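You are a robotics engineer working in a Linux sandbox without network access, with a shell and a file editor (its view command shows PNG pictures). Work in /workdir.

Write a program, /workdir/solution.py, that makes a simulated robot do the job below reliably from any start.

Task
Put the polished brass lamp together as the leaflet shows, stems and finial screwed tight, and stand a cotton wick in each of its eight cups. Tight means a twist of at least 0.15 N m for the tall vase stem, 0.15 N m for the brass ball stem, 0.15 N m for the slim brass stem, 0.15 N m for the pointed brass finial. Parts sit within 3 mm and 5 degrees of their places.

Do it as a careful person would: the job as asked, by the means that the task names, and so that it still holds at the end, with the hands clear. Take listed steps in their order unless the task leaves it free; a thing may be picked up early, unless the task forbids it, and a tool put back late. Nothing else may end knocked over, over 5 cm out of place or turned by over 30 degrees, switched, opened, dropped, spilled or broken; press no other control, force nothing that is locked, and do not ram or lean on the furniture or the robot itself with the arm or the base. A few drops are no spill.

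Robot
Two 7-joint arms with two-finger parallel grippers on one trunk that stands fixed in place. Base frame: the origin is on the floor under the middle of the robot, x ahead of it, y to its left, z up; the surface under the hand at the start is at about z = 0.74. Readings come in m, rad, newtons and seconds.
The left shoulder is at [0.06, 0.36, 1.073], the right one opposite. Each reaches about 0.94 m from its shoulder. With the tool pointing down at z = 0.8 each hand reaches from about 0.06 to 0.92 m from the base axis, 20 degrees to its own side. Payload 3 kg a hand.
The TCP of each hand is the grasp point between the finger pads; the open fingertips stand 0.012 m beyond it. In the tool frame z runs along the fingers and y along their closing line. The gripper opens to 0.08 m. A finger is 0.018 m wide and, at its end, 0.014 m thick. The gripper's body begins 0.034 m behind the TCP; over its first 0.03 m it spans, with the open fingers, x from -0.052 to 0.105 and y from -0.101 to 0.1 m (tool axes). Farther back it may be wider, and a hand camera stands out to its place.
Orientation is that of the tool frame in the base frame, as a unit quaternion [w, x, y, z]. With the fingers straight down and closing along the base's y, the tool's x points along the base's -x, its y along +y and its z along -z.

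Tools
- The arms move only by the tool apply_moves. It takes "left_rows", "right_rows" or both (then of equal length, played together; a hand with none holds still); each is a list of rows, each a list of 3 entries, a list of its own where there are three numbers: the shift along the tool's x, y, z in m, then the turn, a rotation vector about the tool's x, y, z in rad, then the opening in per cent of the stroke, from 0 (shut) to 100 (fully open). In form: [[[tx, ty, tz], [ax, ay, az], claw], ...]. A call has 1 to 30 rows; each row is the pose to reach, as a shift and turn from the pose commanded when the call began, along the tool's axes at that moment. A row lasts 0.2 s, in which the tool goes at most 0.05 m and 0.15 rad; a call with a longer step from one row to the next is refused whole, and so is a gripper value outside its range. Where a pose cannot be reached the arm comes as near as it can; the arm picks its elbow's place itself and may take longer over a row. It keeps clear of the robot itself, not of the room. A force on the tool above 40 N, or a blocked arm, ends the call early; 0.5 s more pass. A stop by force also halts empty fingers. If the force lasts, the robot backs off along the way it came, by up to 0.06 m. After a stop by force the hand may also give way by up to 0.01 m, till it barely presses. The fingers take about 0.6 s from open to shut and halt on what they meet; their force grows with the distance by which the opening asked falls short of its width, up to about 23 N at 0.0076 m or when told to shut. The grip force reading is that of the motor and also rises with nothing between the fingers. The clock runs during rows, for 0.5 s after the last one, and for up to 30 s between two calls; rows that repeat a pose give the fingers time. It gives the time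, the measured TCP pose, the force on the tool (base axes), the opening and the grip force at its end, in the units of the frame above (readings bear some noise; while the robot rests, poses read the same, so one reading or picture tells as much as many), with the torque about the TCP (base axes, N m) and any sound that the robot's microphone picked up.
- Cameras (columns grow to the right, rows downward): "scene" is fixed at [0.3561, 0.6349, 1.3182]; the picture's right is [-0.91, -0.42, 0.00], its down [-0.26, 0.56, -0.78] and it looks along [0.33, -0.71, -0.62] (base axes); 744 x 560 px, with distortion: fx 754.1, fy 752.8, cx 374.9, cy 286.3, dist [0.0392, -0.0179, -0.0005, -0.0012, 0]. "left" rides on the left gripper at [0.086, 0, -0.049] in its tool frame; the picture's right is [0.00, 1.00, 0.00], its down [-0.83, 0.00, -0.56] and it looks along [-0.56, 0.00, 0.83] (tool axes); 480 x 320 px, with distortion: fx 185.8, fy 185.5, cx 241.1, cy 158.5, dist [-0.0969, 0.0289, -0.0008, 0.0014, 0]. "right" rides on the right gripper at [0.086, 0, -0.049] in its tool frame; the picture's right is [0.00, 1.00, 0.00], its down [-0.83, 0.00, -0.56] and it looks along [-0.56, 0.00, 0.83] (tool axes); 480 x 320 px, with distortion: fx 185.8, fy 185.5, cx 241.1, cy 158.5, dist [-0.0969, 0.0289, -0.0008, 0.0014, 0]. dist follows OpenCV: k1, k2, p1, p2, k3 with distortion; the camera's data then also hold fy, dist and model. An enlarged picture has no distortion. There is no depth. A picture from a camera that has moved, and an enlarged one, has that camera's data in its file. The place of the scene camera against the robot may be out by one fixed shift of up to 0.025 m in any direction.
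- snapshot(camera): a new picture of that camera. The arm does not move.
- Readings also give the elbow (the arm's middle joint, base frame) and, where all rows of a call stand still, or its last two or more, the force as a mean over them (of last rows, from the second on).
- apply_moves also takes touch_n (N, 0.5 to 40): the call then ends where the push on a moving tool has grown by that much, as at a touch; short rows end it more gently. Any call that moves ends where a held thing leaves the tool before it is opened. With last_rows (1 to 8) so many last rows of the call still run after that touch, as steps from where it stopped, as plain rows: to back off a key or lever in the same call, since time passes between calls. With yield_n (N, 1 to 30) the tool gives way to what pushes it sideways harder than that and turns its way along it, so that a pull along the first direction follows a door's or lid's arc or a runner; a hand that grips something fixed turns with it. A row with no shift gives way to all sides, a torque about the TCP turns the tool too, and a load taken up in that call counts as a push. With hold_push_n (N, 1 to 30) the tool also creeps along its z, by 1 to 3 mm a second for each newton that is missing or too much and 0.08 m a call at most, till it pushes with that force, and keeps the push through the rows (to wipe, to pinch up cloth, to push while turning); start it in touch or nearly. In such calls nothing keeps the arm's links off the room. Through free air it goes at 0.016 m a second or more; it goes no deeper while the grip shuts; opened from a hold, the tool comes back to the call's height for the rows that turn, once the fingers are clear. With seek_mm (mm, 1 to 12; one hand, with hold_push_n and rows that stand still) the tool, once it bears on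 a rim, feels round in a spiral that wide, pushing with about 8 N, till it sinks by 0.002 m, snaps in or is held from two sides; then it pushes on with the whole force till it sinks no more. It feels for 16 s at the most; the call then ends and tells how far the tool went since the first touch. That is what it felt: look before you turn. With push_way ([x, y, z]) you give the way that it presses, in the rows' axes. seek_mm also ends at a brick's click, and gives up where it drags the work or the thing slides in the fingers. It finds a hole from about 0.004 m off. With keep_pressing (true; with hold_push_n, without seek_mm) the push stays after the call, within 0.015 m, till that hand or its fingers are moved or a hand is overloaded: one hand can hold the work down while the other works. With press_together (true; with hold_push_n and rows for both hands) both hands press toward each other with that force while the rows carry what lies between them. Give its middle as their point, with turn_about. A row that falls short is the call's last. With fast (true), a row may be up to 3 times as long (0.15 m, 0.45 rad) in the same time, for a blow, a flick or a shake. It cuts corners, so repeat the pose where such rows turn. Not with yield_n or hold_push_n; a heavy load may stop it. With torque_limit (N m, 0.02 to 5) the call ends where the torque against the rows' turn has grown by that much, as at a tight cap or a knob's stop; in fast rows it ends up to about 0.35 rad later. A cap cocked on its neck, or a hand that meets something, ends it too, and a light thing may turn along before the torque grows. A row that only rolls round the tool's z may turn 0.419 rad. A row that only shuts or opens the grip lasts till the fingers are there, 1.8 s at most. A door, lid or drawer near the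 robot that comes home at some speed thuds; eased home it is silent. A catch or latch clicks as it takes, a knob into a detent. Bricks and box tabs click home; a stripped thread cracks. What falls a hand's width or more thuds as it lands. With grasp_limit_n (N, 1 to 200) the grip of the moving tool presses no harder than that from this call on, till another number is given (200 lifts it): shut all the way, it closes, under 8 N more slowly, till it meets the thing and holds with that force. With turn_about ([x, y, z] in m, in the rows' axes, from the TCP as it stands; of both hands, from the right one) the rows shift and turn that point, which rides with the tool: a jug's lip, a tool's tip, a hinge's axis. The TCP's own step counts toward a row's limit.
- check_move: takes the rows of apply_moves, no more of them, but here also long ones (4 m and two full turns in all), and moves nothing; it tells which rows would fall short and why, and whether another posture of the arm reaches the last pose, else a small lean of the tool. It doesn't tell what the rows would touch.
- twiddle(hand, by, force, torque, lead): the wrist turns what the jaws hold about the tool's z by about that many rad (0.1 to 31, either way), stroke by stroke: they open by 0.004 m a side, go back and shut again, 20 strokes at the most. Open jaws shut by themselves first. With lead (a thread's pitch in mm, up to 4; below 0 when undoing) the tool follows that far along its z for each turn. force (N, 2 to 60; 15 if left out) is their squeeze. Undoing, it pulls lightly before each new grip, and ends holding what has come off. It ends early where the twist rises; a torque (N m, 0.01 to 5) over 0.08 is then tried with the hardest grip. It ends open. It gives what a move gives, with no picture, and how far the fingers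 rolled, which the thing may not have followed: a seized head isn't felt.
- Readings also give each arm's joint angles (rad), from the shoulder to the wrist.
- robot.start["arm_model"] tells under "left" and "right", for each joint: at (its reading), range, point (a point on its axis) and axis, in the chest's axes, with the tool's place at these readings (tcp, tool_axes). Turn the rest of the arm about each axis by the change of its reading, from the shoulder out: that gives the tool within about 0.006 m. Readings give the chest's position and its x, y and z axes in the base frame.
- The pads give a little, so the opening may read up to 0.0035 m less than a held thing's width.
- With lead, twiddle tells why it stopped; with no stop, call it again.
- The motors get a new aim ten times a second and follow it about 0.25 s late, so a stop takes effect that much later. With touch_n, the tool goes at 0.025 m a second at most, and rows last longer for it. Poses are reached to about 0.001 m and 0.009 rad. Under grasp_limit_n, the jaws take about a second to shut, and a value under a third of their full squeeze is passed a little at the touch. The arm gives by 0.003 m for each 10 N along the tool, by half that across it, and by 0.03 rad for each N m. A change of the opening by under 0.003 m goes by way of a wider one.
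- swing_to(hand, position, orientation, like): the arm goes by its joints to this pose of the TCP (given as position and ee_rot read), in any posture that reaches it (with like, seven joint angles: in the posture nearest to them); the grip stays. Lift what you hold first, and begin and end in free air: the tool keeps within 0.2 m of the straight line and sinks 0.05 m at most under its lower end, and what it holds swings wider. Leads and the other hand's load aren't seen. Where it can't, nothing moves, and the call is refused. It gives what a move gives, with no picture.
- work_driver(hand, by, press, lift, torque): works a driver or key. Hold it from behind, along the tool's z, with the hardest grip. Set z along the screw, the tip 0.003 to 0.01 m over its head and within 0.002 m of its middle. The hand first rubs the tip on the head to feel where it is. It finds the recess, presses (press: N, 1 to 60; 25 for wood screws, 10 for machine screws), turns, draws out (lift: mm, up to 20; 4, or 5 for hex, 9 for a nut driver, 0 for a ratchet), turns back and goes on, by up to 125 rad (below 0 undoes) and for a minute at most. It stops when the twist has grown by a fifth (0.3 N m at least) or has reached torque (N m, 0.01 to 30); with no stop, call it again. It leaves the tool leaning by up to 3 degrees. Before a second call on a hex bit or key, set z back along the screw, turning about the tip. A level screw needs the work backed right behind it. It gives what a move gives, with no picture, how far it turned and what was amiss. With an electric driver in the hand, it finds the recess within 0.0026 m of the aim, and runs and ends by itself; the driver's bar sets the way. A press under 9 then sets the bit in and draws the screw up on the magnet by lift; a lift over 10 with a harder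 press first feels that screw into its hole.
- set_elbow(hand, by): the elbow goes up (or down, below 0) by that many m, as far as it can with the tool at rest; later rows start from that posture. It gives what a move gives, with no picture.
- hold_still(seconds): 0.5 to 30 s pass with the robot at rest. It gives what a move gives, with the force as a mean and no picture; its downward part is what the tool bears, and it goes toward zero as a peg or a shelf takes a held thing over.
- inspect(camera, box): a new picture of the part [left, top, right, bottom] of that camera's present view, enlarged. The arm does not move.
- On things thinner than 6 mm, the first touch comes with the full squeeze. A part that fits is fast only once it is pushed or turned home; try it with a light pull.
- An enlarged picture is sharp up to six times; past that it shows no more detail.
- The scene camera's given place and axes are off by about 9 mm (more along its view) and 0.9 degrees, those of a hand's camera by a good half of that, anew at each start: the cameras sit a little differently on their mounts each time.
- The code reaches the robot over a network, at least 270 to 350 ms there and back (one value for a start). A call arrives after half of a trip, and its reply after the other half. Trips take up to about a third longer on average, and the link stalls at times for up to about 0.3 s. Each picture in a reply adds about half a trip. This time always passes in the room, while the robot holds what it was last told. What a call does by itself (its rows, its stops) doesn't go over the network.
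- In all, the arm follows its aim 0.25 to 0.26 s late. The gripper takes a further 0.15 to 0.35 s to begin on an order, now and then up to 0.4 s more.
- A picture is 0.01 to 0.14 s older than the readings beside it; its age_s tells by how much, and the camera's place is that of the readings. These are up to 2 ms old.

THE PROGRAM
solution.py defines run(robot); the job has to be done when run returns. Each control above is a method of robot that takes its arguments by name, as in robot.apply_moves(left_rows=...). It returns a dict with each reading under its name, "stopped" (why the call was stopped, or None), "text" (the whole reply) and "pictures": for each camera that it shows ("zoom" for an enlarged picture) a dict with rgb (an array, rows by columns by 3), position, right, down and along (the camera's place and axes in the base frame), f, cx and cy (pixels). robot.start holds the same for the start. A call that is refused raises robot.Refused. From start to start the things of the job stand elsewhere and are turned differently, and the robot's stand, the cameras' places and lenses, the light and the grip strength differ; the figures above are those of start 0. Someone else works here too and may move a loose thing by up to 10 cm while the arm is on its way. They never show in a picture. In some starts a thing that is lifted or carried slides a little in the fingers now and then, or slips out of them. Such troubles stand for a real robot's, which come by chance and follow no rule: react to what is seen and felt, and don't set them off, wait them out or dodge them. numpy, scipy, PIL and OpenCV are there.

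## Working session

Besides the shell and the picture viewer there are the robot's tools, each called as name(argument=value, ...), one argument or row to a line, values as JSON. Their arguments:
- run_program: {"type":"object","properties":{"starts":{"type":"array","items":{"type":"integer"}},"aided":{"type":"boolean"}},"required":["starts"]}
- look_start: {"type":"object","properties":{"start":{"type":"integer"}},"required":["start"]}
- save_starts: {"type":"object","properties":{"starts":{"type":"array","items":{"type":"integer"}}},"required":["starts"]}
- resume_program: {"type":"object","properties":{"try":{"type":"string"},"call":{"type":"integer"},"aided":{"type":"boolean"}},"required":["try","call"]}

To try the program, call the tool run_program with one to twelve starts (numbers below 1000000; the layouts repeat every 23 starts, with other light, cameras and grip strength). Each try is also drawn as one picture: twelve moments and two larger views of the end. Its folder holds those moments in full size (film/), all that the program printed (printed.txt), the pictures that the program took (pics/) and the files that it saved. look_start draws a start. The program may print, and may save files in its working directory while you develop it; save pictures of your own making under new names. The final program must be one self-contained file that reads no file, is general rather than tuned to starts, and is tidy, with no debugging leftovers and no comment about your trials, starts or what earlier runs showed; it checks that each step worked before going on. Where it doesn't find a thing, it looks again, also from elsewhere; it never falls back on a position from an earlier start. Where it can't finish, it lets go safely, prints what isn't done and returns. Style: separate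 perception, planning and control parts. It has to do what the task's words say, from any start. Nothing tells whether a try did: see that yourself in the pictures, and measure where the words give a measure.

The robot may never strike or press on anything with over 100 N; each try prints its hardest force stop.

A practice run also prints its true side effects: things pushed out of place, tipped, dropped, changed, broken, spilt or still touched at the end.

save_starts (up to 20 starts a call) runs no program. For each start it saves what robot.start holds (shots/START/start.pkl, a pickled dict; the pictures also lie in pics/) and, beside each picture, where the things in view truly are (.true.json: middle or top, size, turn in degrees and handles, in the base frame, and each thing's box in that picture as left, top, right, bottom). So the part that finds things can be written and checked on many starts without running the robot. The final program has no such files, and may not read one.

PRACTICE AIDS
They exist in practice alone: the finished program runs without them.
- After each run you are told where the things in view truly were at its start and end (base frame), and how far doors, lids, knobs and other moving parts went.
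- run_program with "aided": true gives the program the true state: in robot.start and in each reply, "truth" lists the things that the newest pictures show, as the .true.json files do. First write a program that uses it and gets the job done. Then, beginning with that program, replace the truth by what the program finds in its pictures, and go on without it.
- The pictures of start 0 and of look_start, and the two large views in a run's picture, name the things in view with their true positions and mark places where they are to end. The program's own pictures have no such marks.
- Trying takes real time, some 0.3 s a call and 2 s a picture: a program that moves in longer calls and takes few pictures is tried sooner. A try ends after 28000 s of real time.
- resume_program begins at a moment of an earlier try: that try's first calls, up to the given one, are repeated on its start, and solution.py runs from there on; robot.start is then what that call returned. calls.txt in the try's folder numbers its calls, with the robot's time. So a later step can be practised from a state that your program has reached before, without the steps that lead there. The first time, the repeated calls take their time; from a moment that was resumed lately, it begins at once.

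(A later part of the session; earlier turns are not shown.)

View /workdir/tmp/sc0.png

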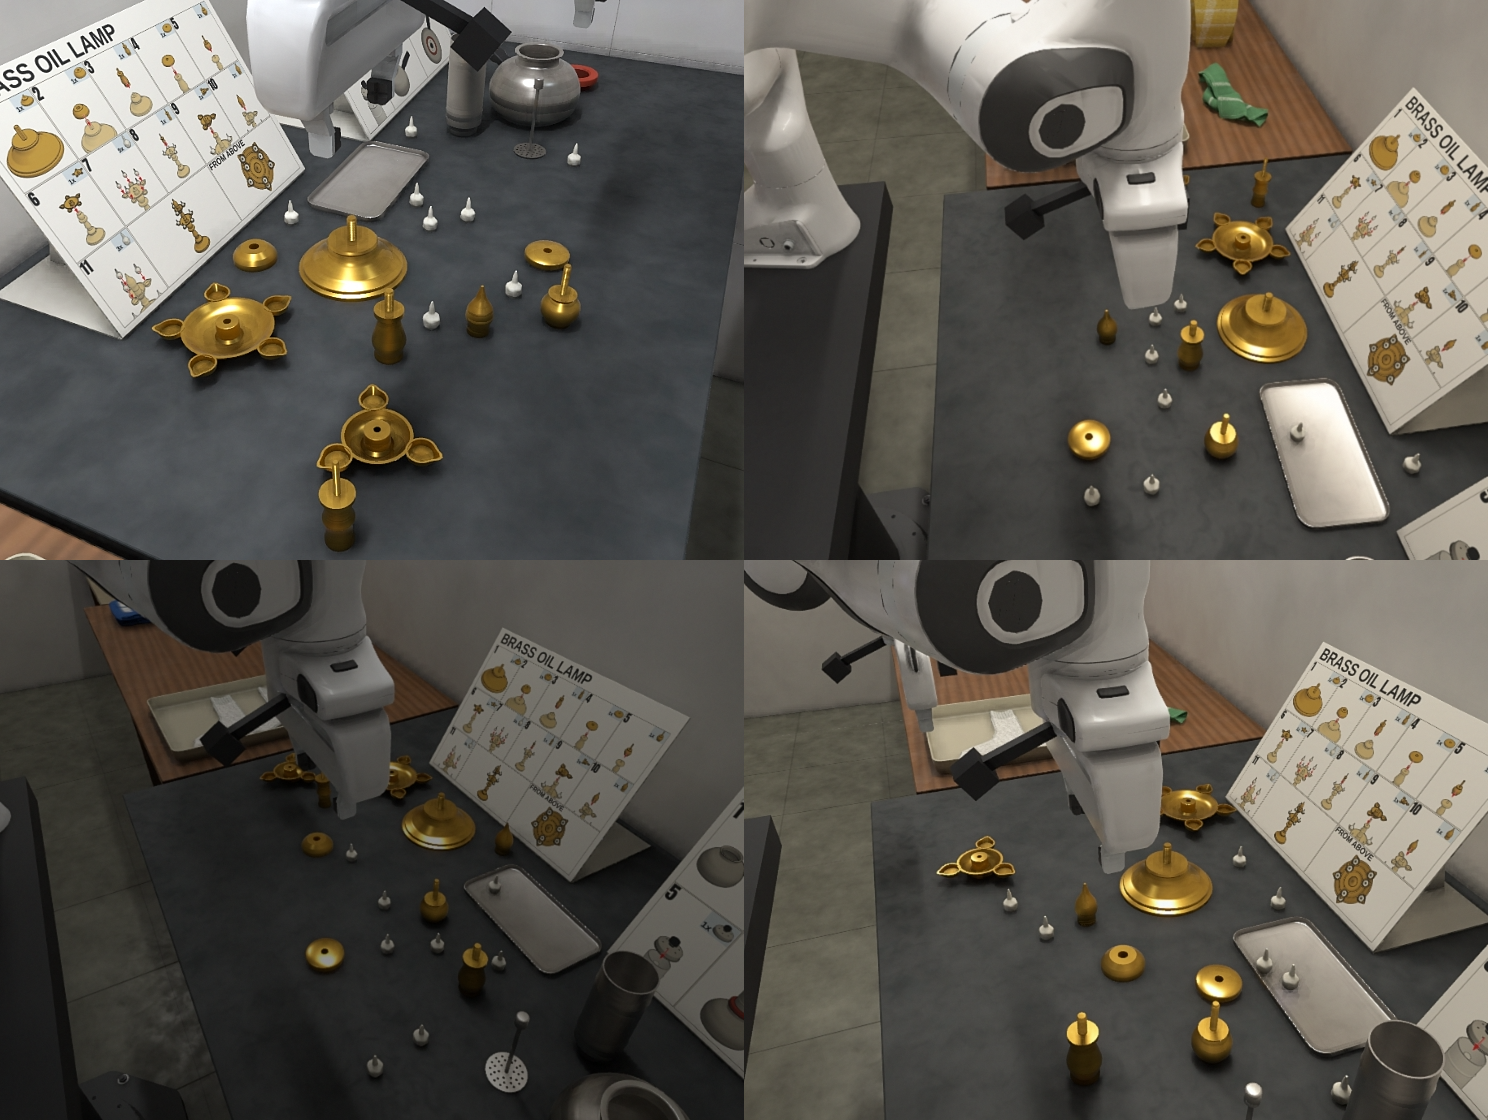

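View /workdir/tmp/sc1.png

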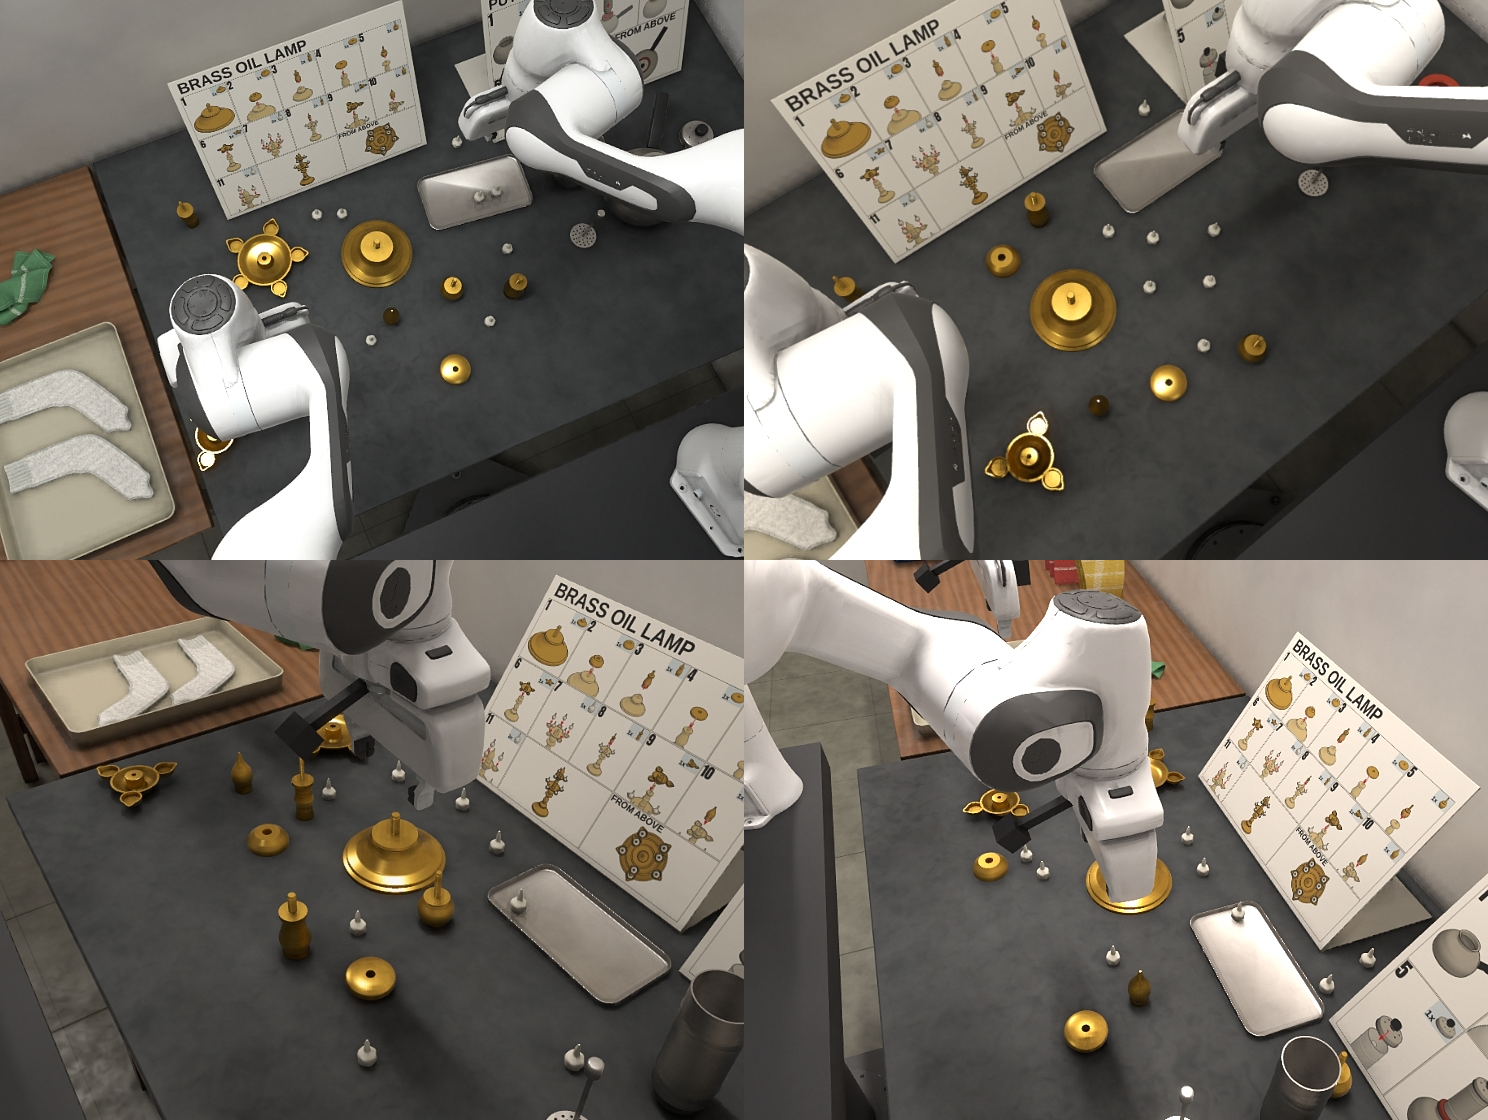

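View /workdir/tmp/sc2.png

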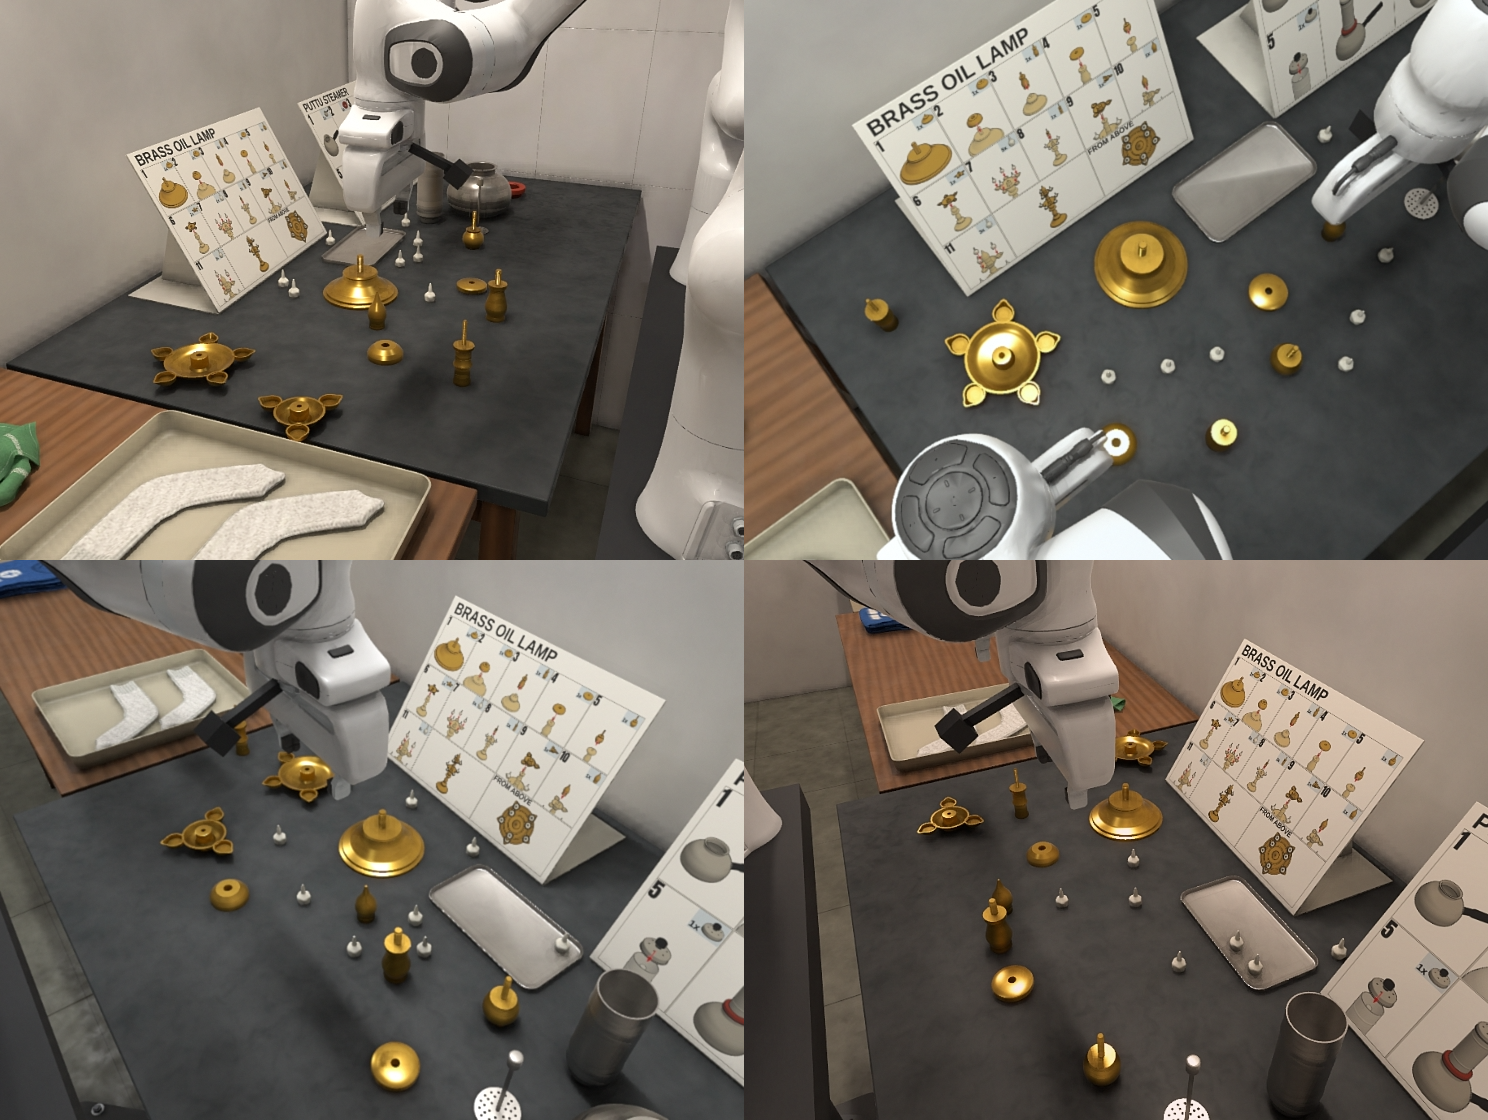

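View /workdir/tmp/sc3.png

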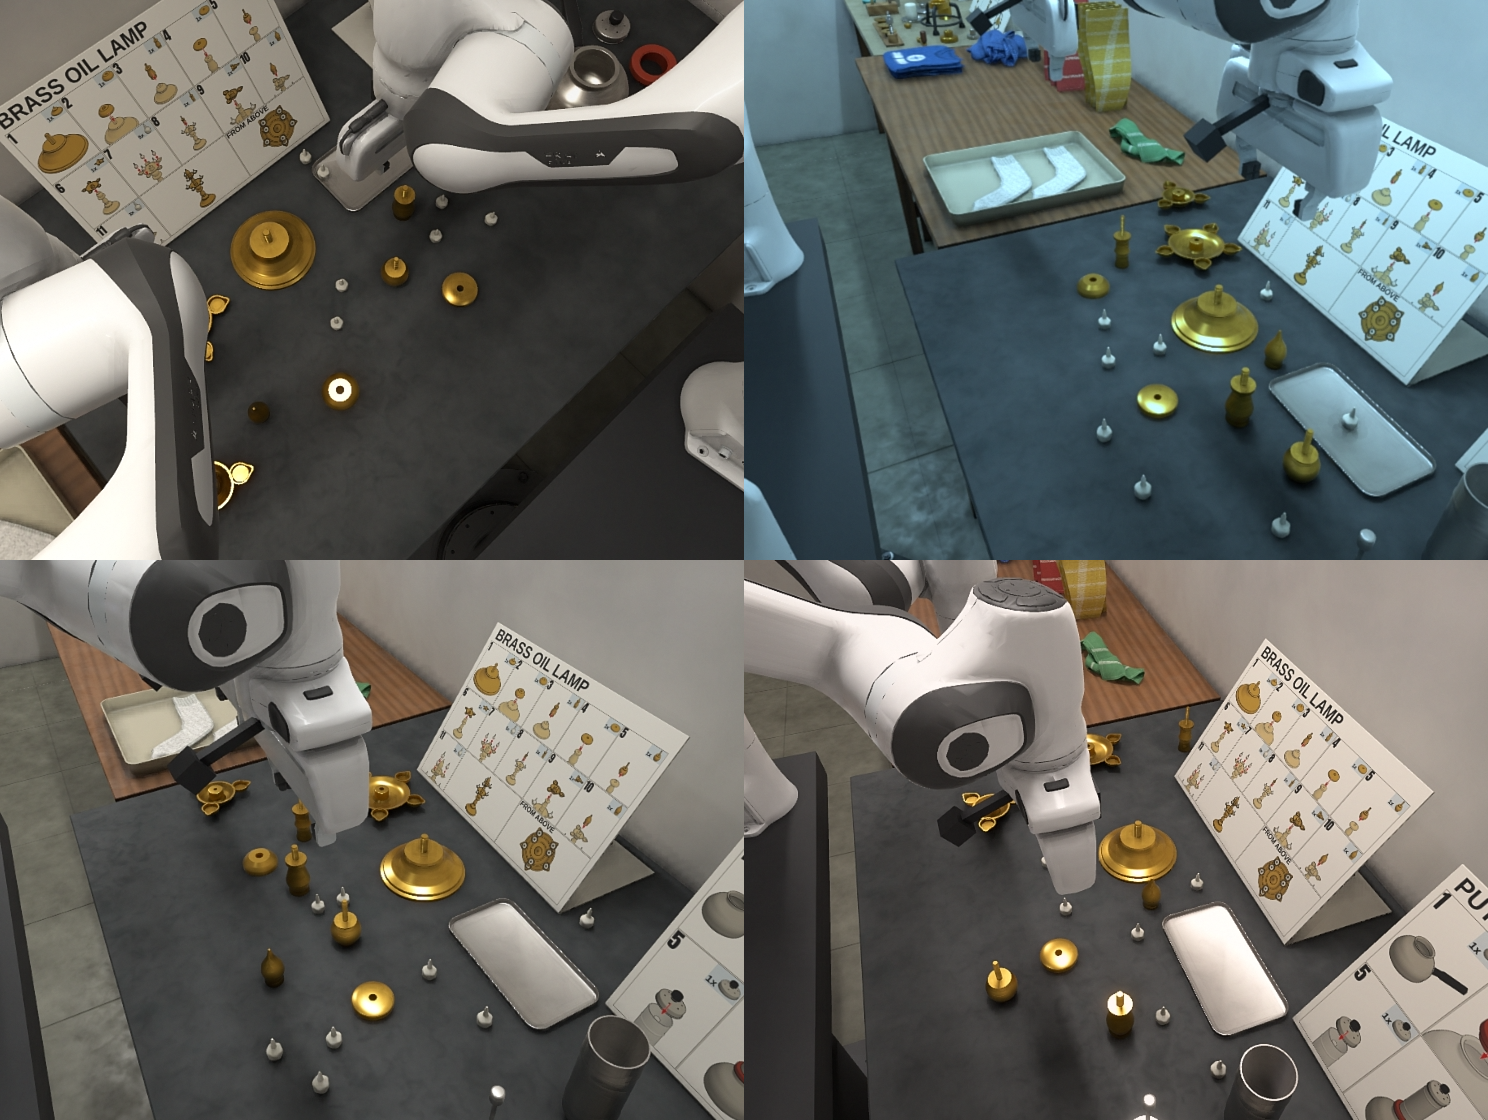

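View /workdir/tmp/sc4.png

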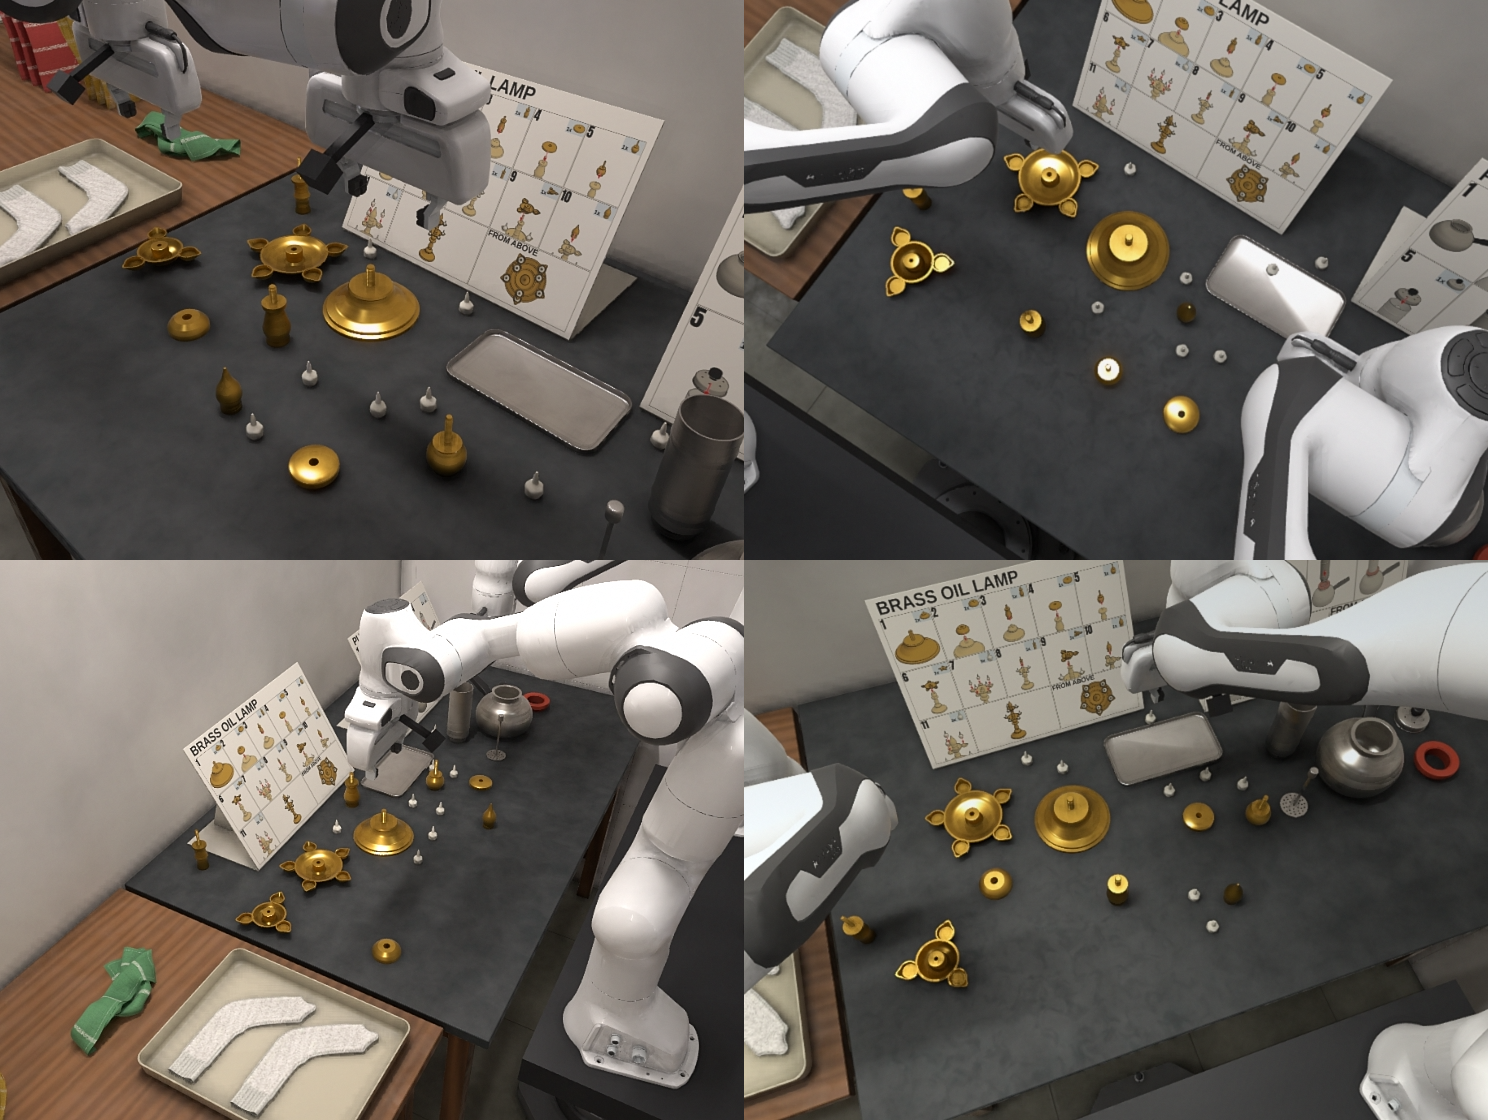

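```bash
cd /workdir; cat > solution.py <<'EOF'
import pickle
from PIL import Image
def run(robot):
    print(robot.start.keys())
    print(robot.start.get('truth'))
    k=0
    boxes=[[110,0,460,300],[120,100,240,200],[220,50,340,150],[310,0,430,100],[160,160,280,260],[240,110,360,210],[330,50,450,150],[190,210,310,310],[270,160,390,260],[340,100,460,200]]
    for b in boxes:
        r=robot.inspect(camera='scene',box=b)
        p=r['pictures']['zoom']
        print(b,r['time'],{k:(v if k!='rgb' else v.shape) for k,v in p.items()})
        Image.fromarray(p['rgb']).save(f'z{k}.png'); k+=1
    print(r['text'])
    r=robot.inspect(camera='left',box=[160,80,320,240])
    p=r['pictures']['zoom']
    print(r['time'],{k:(v if k!='rgb' else v.shape) for k,v in p.items()})
    r=robot.inspect(camera='left',box=[0,0,480,320])
    p=r['pictures']['zoom']
    print(r['time'],{k:(v if k!='rgb' else v.shape) for k,v in p.items()})
    r=robot.inspect(camera='left',box=[200,100,260,140])
    p=r['pictures']['zoom']
    print(r['time'],{k:(v if k!='rgb' else v.shape) for k,v in p.items()})
    r=robot.snapshot(camera='left')
    print(r['text'], r['pictures'].keys())
    r=robot.apply_moves(left_rows=[[[0,0,-0.01],[0,0,0],100]])
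    print(r['text'], r['pictures'].keys(), r.keys())
    print([m for m in dir(robot) if not m.startswith('_')])
    r=robot.check_move(left_rows=[[[0,0,-0.01],[0,0,0],100],[[-0.6,0,-0.01],[0,0,0],100]])
    print(r)
EOF
```

```text
(no output)
```

run_program(
  starts=[9],
  aided=true,
)

```text
start 9: the program crashed; ended at 0 s after 1 calls; force stops 0; side effects: none; picture: runs/002_start9/film.png
truly, at the start (base frame, m): brass lamp foot middle [0.715, -0.044, 0.778], turned 66.0 degrees; brass bell collar middle [0.532, 0.144, 0.75], turned 94.0 degrees; flat brass ring middle [0.568, -0.159, 0.747], turned 42.0 degrees; five-cup oil dish middle [0.714, 0.195, 0.754], turned -90.0 degrees; three-cup oil dish middle [0.446, 0.299, 0.754], turned -134.0 degrees; cotton wick middle [0.423, -0.174, 0.757], turned -44.0 degrees; cotton wick middle [0.706, -0.399, 0.757], turned 136.0 degrees; cotton wick middle [0.463, -0.234, 0.757], turned 84.0 degrees; cotton wick middle [0.626, -0.333, 0.757], turned 0.0 degrees; cotton wick middle [0.61, 0.096, 0.757], turned -97.0 degrees; cotton wick middle [0.543, -0.042, 0.757], turned 91.0 degrees; cotton wick middle [0.506, -0.333, 0.757], turned -23.0 degrees; cotton wick middle [0.572, 0.023, 0.757], turned -25.0 degrees; tall vase stem middle [0.454, 0.032, 0.785], turned 136.0 degrees; brass ball stem middle [0.479, -0.11, 0.779], turned 89.0 degrees; slim brass stem middle [0.863, 0.292, 0.79], turned 171.0 degrees
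truly, at the end (base frame, m): brass lamp foot middle [0.715, -0.044, 0.778], turned 66.0 degrees; brass bell collar middle [0.532, 0.144, 0.75], turned 94.0 degrees; flat brass ring middle [0.568, -0.159, 0.747], turned 42.0 degrees; five-cup oil dish middle [0.714, 0.195, 0.754], turned -90.0 degrees; three-cup oil dish middle [0.446, 0.299, 0.754], turned -134.0 degrees; cotton wick middle [0.423, -0.174, 0.757], turned -44.0 degrees; cotton wick middle [0.706, -0.399, 0.757], turned 136.0 degrees; cotton wick middle [0.463, -0.234, 0.757], turned 84.0 degrees; cotton wick middle [0.626, -0.333, 0.757], turned 0.0 degrees; cotton wick middle [0.61, 0.096, 0.757], turned -97.0 degrees; cotton wick middle [0.543, -0.042, 0.757], turned 91.0 degrees; cotton wick middle [0.506, -0.333, 0.757], turned -23.0 degrees; cotton wick middle [0.572, 0.023, 0.757], turned -25.0 degrees; tall vase stem middle [0.454, 0.032, 0.785], turned 136.0 degrees; brass ball stem middle [0.479, -0.11, 0.779], turned 89.0 degrees; slim brass stem middle [0.863, 0.292, 0.79], turned 171.0 degrees
0.056, 0.02], 'yaw': 94.0, 'tilt': 0, 'foot_top_z': [0.74, 0.76]}, {'name': 'flat brass ring', 'centre': [0.568, -0.159, 0.747], 'size': [0.056, 0.056, 0.014], 'yaw': 42.0, 'tilt': 0, 'foot_top_z': [0.74, 0.754]}, {'name': 'five-cup oil dish', 'centre': [0.714, 0.195, 0.754], 'size': [0.147, 0.142, 0.028], 'yaw': -90.0, 'tilt': 0, 'foot_top_z': [0.74, 0.768]}, {'name': 'three-cup oil dish', 'centre': [0.446, 0.299, 0.754], 'size': [0.107, 0.097, 0.028], 'yaw': -134.0, 'tilt': 0, 'foot_top_z': [0.74, 0.768]}, {'name': 'cotton wick', 'centre': [0.423, -0.174, 0.757], 'size': [0.019, 0.018, 0.035], 'yaw': -44.0, 'tilt': 0, 'foot_top_z': [0.74, 0.775]}, {'name': 'cotton wick', 'centre': [0.706, -0.399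, 0.757], 'size': [0.019, 0.018, 0.035], 'yaw': 136.0, 'tilt': 0, 'foot_top_z': [0.74, 0.775]}, {'name': 'cotton wick', 'centre': [0.463, -0.234, 0.757], 'size': [0.019, 0.018, 0.035], 'yaw': 84.0, 'tilt': 0, 'foot_top_z': [0.74, 0.775]}, {'name': 'cotton wick', 'centre': [0.626, -0.333, 0.757], 'size': [0.019, 0.018, 0.035], 'yaw': 0.0, 'tilt': 0, 'foot_top_z': [0.74, 0.775]}, {'name': 'cotton wick', 'centre': [0.61, 0.096, 0.757], 'size': [0.019, 0.018, 0.035], 'yaw': -97.0, 'tilt': 0, 'foot_top_z': [0.74, 0.775]}, {'name': 'cotton wick', 'centre': [0.543, -0.042, 0.757], 'size': [0.019, 0.018, 0.035], 'yaw': 91.0, 'tilt': 0, 'foot_top_z': [0.74, 0.775]}, {'name': 'cotton wick', 'centre': [0.506, -0.333, 0.757], 'size': [0.019, 0.018, 0.035], 'yaw': -23.0, 'tilt': 0, 'foot_top_z': [0.74, 0.775]}, {'name': 'cotton wick', 'centre': [0.572, 0.023, 0.757], 'size': [0.019, 0.018, 0.035], 'yaw': -25.0, 'tilt': 0, 'foot_top_z': [0.74, 0.775]}, {'name': 'tall vase stem', 'centre': [0.454, 0.032, 0.785], 'size': [0.037, 0.036, 0.09], 'yaw': 136.0, 'tilt': 0, 'foot_top_z': [0.74, 0.83]}, {'name': 'brass ball stem', 'centre': [0.479, -0.11, 0.779], 'size': [0.044, 0.043, 0.079], 'yaw': 89.0, 'tilt': 0, 'foot_top_z': [0.74, 0.819]}, {'name': 'slim brass stem', 'centre': [0.863, 0.292, 0.79], 'size': [0.03, 0.029, 0.101], 'yaw': 171.0, 'tilt': 0, 'foot_top_z': [0.74, 0.841]}]
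Traceback (most recent call last):
  File "solution.py", line 11, in run
    print(b,r['time'],{k:(v if k!='rgb' else v.shape) for k,v in p.items()})
            ~^^^^^^^^
KeyError: 'time'
```

```bash
cd /workdir; sed -i "s/r\['time'\]/r.keys()/; /print(robot.start.get('truth'))/d" solution.py; sed -i "s/r\['time'\]/r.keys()/" solution.py
```

```text
(no output)
```

run_program(
  starts=[9],
)

```text
start 9: the program ran to its end; ended at 12 s after 16 calls; force stops 0; side effects: none; picture: runs/003_start9/film.png
truly, at the start (base frame, m): brass lamp foot middle [0.715, -0.044, 0.778], turned 66.0 degrees; brass bell collar middle [0.532, 0.144, 0.75], turned 94.0 degrees; flat brass ring middle [0.568, -0.159, 0.747], turned 42.0 degrees; five-cup oil dish middle [0.714, 0.195, 0.754], turned -90.0 degrees; three-cup oil dish middle [0.446, 0.299, 0.754], turned -134.0 degrees; cotton wick middle [0.423, -0.174, 0.757], turned -44.0 degrees; cotton wick middle [0.706, -0.399, 0.757], turned 136.0 degrees; cotton wick middle [0.463, -0.234, 0.757], turned 84.0 degrees; cotton wick middle [0.626, -0.333, 0.757], turned 0.0 degrees; cotton wick middle [0.61, 0.096, 0.757], turned -97.0 degrees; cotton wick middle [0.543, -0.042, 0.757], turned 91.0 degrees; cotton wick middle [0.506, -0.333, 0.757], turned -23.0 degrees; cotton wick middle [0.572, 0.023, 0.757], turned -25.0 degrees; tall vase stem middle [0.454, 0.032, 0.785], turned 136.0 degrees; brass ball stem middle [0.479, -0.11, 0.779], turned 89.0 degrees; slim brass stem middle [0.863, 0.292, 0.79], turned 171.0 degrees
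truly, at the end (base frame, m): brass lamp foot middle [0.715, -0.044, 0.778], turned 66.0 degrees; brass bell collar middle [0.532, 0.144, 0.75], turned 94.0 degrees; flat brass ring middle [0.568, -0.159, 0.747], turned 42.0 degrees; five-cup oil dish middle [0.714, 0.195, 0.754], turned -90.0 degrees; three-cup oil dish middle [0.446, 0.299, 0.754], turned -134.0 degrees; cotton wick middle [0.423, -0.174, 0.757], turned -44.0 degrees; cotton wick middle [0.706, -0.399, 0.757], turned 136.0 degrees; cotton wick middle [0.463, -0.234, 0.757], turned 84.0 degrees; cotton wick middle [0.626, -0.333, 0.757], turned 0.0 degrees; cotton wick middle [0.61, 0.096, 0.757], turned -97.0 degrees; cotton wick middle [0.543, -0.042, 0.757], turned 91.0 degrees; cotton wick middle [0.506, -0.333, 0.757], turned -23.0 degrees; cotton wick middle [0.572, 0.023, 0.757], turned -25.0 degrees; tall vase stem middle [0.454, 0.032, 0.785], turned 136.0 degrees; brass ball stem middle [0.479, -0.11, 0.779], turned 89.0 degrees; slim brass stem middle [0.863, 0.292, 0.79], turned 171.0 degrees
 8.260e-01, -5.000e-04,  5.638e-01]), 'along': array([ 5.638e-01,  8.000e-04, -8.260e-01]), 'f': 357.8, 'cx': 242.6, 'cy': 156.6, 'age_s': 0.079, 'rgb': (320, 480, 3)}
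dict_keys(['stopped', 'text', '0.92 times; it has an f, cx and cy of its own', 'pictures']) {'position': array([0.4164, 0.2849, 1.0953]), 'right': array([-1.e-04,  1.e+00,  9.e-04]), 'down': array([ 8.260e-01, -5.000e-04,  5.637e-01]), 'along': array([ 5.637e-01,  8.000e-04, -8.260e-01]), 'f': 171.2, 'cx': 242.3, 'cy': 157.9, 'age_s': 0.097, 'rgb': (320, 480, 3)}
dict_keys(['stopped', 'text', '7.84 times; it has an f, cx and cy of its own', 'pictures']) {'position': array([0.4164, 0.2849, 1.0953]), 'right': array([-1.e-04,  1.e+00,  9.e-04]), 'down': array([ 8.260e-01, -5.000e-04,  5.638e-01]), 'along': array([ 5.638e-01,  8.000e-04, -8.260e-01]), 'f': 1456.0, 'cx': 328.9, 'cy': 465.6, 'age_s': 0.095, 'rgb': (320, 480, 3)}
taken dict_keys(['left'])
time: 11.6
left_position: [0.5017, 0.2851, 1.0572]
left_ee_rot: [0.0, 0.0, 1.0, 0.0]
left_ft_force: [0.0, -0.5, 0.7]
left_ft_torque: [0.01, 0.04, -0.01]
left_grip_width: 0.0799
left_grip_force: 0.1
left_joint angles: [0.065, -0.284, 0.099, 2.417, 0.033, 1.007, 0.141]
left_elbow: [0.0491, 0.3509, 1.3968]
right_position: [0.5458, -0.2146, 1.0643]
right_ee_rot: [0.0, 0.0, 1.0, 0.0]
right_ft_force: [0.7, -0.1, 0.0]
right_ft_torque: [-0.03, -0.02, -0.01]
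right_grip_width: 0.0799
right_grip_force: 0.0
right_joint angles: [0.185, -0.112, 0.103, 2.218, 0.014, 1.035, 0.281]
right_elbow: [0.1049, -0.3419, 1.3972]
left joints allow a turn about the tool's z of: [4.538, -2.618]
chest position: [0.0001, 0.0001, 1.073]
chest axes: [[1.0, 0.0, 0.0], [0.0, 1.0, 0.0], [0.0, 0.0, 1.0]] dict_keys([]) dict_keys(['stopped', 'text', 'time', 'left_position', 'left_ee_rot', 'left_ft_force', 'left_ft_torque', 'left_grip_width', 'left_grip_force', 'left_joint angles', 'left_elbow', 'right_position', 'right_ee_rot', 'right_ft_force', 'right_ft_torque', 'right_grip_width', 'right_grip_force', 'right_joint angles', 'right_elbow', "left joints allow a turn about the tool's z of", 'chest position', 'chest axes', 'pictures'])
['Refused', 'start']
{'stopped': None, 'text': 'left hand would fall short: row 2 (row 2: the arm is stretched; short by 0.267 m and 0.0 rad; no clear posture reaches the last pose from here)', 'left hand would fall short': 'row 2 (row 2: the arm is stretched; short by 0.267 m and 0.0 rad; no clear posture reaches the last pose from here)', 'pictures': {}}
```

```bash
cd /workdir; ls -R runs/003_start9 | head -70; cat runs/003_start9/calls.txt; head -c 2500 runs/003_start9/printed.txt
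```

```text
runs/003_start9:
calls.txt
film
film.png
pics
printed.txt
solution.py
z0.png
z1.png
z2.png
z3.png
z4.png
z5.png
z6.png
z7.png
z8.png
z9.png

runs/003_start9/film:
00_0s.png
01_0s.png
02_5s.png
03_5s.png
04_5s.png
05_5s.png
06_12s.png
07_12s.png
08_12s.png
09_12s.png
10_12s.png
11_12s.png

runs/003_start9/pics:
000_left.json
000_left.png
000_right.json
000_right.png
000_scene.json
000_scene.png
001_zoom.json
001_zoom.png
002_zoom.json
002_zoom.png
003_zoom.json
003_zoom.png
004_zoom.json
004_zoom.png
005_zoom.json
005_zoom.png
006_zoom.json
006_zoom.png
007_zoom.json
007_zoom.png
009_zoom.json
009_zoom.png
010_zoom.json
010_zoom.png
011_zoom.json
011_zoom.png
012_zoom.json
012_zoom.png
013_zoom.json
013_zoom.png
014_zoom.json
014_zoom.png
015_left.json
015_left.png
1 0.2 s inspect
2 1.0 s inspect
3 1.9 s inspect
4 2.9 s inspect
5 3.6 s inspect
6 4.5 s inspect
7 5.2 s inspect
8 6.0 s inspect
9 7.0 s inspect
10 7.9 s inspect
11 8.9 s inspect
12 9.3 s inspect
13 9.9 s inspect
14 10.4 s snapshot
15 11.6 s apply_moves
16 11.8 s check_move
dict_keys(['stopped', 'text', 'time', 'left_position', 'left_ee_rot', 'left_ft_force', 'left_ft_torque', 'left_grip_width', 'left_grip_force', 'left_joint angles', 'left_elbow', 'right_position', 'right_ee_rot', 'right_ft_force', 'right_ft_torque', 'right_grip_width', 'right_grip_force', 'right_joint angles', 'right_elbow', 'chest position', 'chest axes', 'pictures', 'arm_model'])
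[110, 0, 460, 300] dict_keys(['stopped', 'text', '1.89 times; it has an f, cx and cy of its own', 'pictures']) {'position': array([0.406 , 0.2147, 1.7651]), 'right': array([-0.6119, -0.7909,  0.    ]), 'down': array([-0.7472,  0.5781, -0.3277]), 'along': array([ 0.2592, -0.2006, -0.9448]), 'f': 1424.3, 'cx': 540.3, 'cy': 538.4, 'age_s': 0.077, 'rgb': (564, 744, 3)}
[120, 100, 240, 200] dict_keys(['stopped', 'text', '5.65 times; it has an f, cx and cy of its own', 'pictures']) {'position': array([0.406 , 0.2147, 1.7651]), 'right': array([-0.6119, -0.7909,  0.    ]), 'down': array([-0.7472,  0.5781, -0.3277]), 'along': array([ 0.2592, -0.2006, -0.9448]), 'f': 4263.6, 'cx': 1467.7, 'cy': 1050.3, 'age_s': 0.083, 'rgb': (564, 744, 3)}
[220, 50, 340, 150] dict_keys(['stopped', 'text', '5.66 times; it has an f, cx and cy of its own', 'pictures']) {'position': array([0.406 , 0.2147, 1.7651]), 'right': array([-0.6119, -0.7909,  0.    ]), 'down': array([-0.7472,  0.5781, -0.3277]), 'along': array([ 0.2592, -0.2006, -0.9448]), 'f': 4270.6, 'cx': 906.9, 'cy': 1334.5, 'age_s': 0.082, 'rgb': (564, 744, 3)}
[310, 0, 430, 100] dict_keys(['stopped', 'text', '5.70 times; it has an f, cx and cy of its own', 'pictures']) {'position': array([0.406 , 0.2147, 1.7651]), 'right': array([-0.6119, -0.7909,  0.    ]), 'down': array([-0.7472,  0.5781, -0.3277]), 'along': array([ 0.2592, -0.2006, -0.9448]), 'f': 4295.1, 'cx': 399.4, 'cy': 1623.9, 'age_s': 0.069, 'rgb': (564, 744, 3)}
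[160, 160, 280, 260] dict_keys(['stopped', 'text', '5.64 times; it has an f, cx and cy of its own', 'pictures']) {'position': array([0.406 , 0.2147, 1.7651]), 'right': array([-0.6119, -0.7909,  0.    ]), 'down': array([-0.7472,  0.5781, -0.3277]), 'along': array([ 0.2592, -0.2006, -0.9448]), 'f': 4253.3, 'cx': 1242.3, 'cy': 712.1, 'age_s': 0.078, 'rgb': (564, 744, 3)}
[240, 110, 360, 210] dict_keys(['stopped', 'text', '5.65 times; it has an f, cx and cy of its own', 'pictures']) {'position': array([0.406 , 0.2147, 1.7651]), 'right': array([-0.6119, -0.7909,  0.    ]), 'down': array([-0.7472,  0.5781, -0.3277]), 'along': array([ 0
```

```bash
cd /workdir; python3 -c "
from PIL import Image
d='runs/003_start9/'
im=Image.new('RGB',(744*2,564*2))
for i,k in enumerate([1,2,3,4]): im.paste(Image.open(d+f'z{k}.png'),((i%2)*744,(i//2)*564))
im.save('tmp/a.png')
im=Image.new('RGB',(744*2,564*2))
for i,k in enumerate([5,6,7,9]): im.paste(Image.open(d+f'z{k}.png'),((i%2)*744,(i//2)*564))
im.save('tmp/b.png')
"
```

```text
(no output)
```

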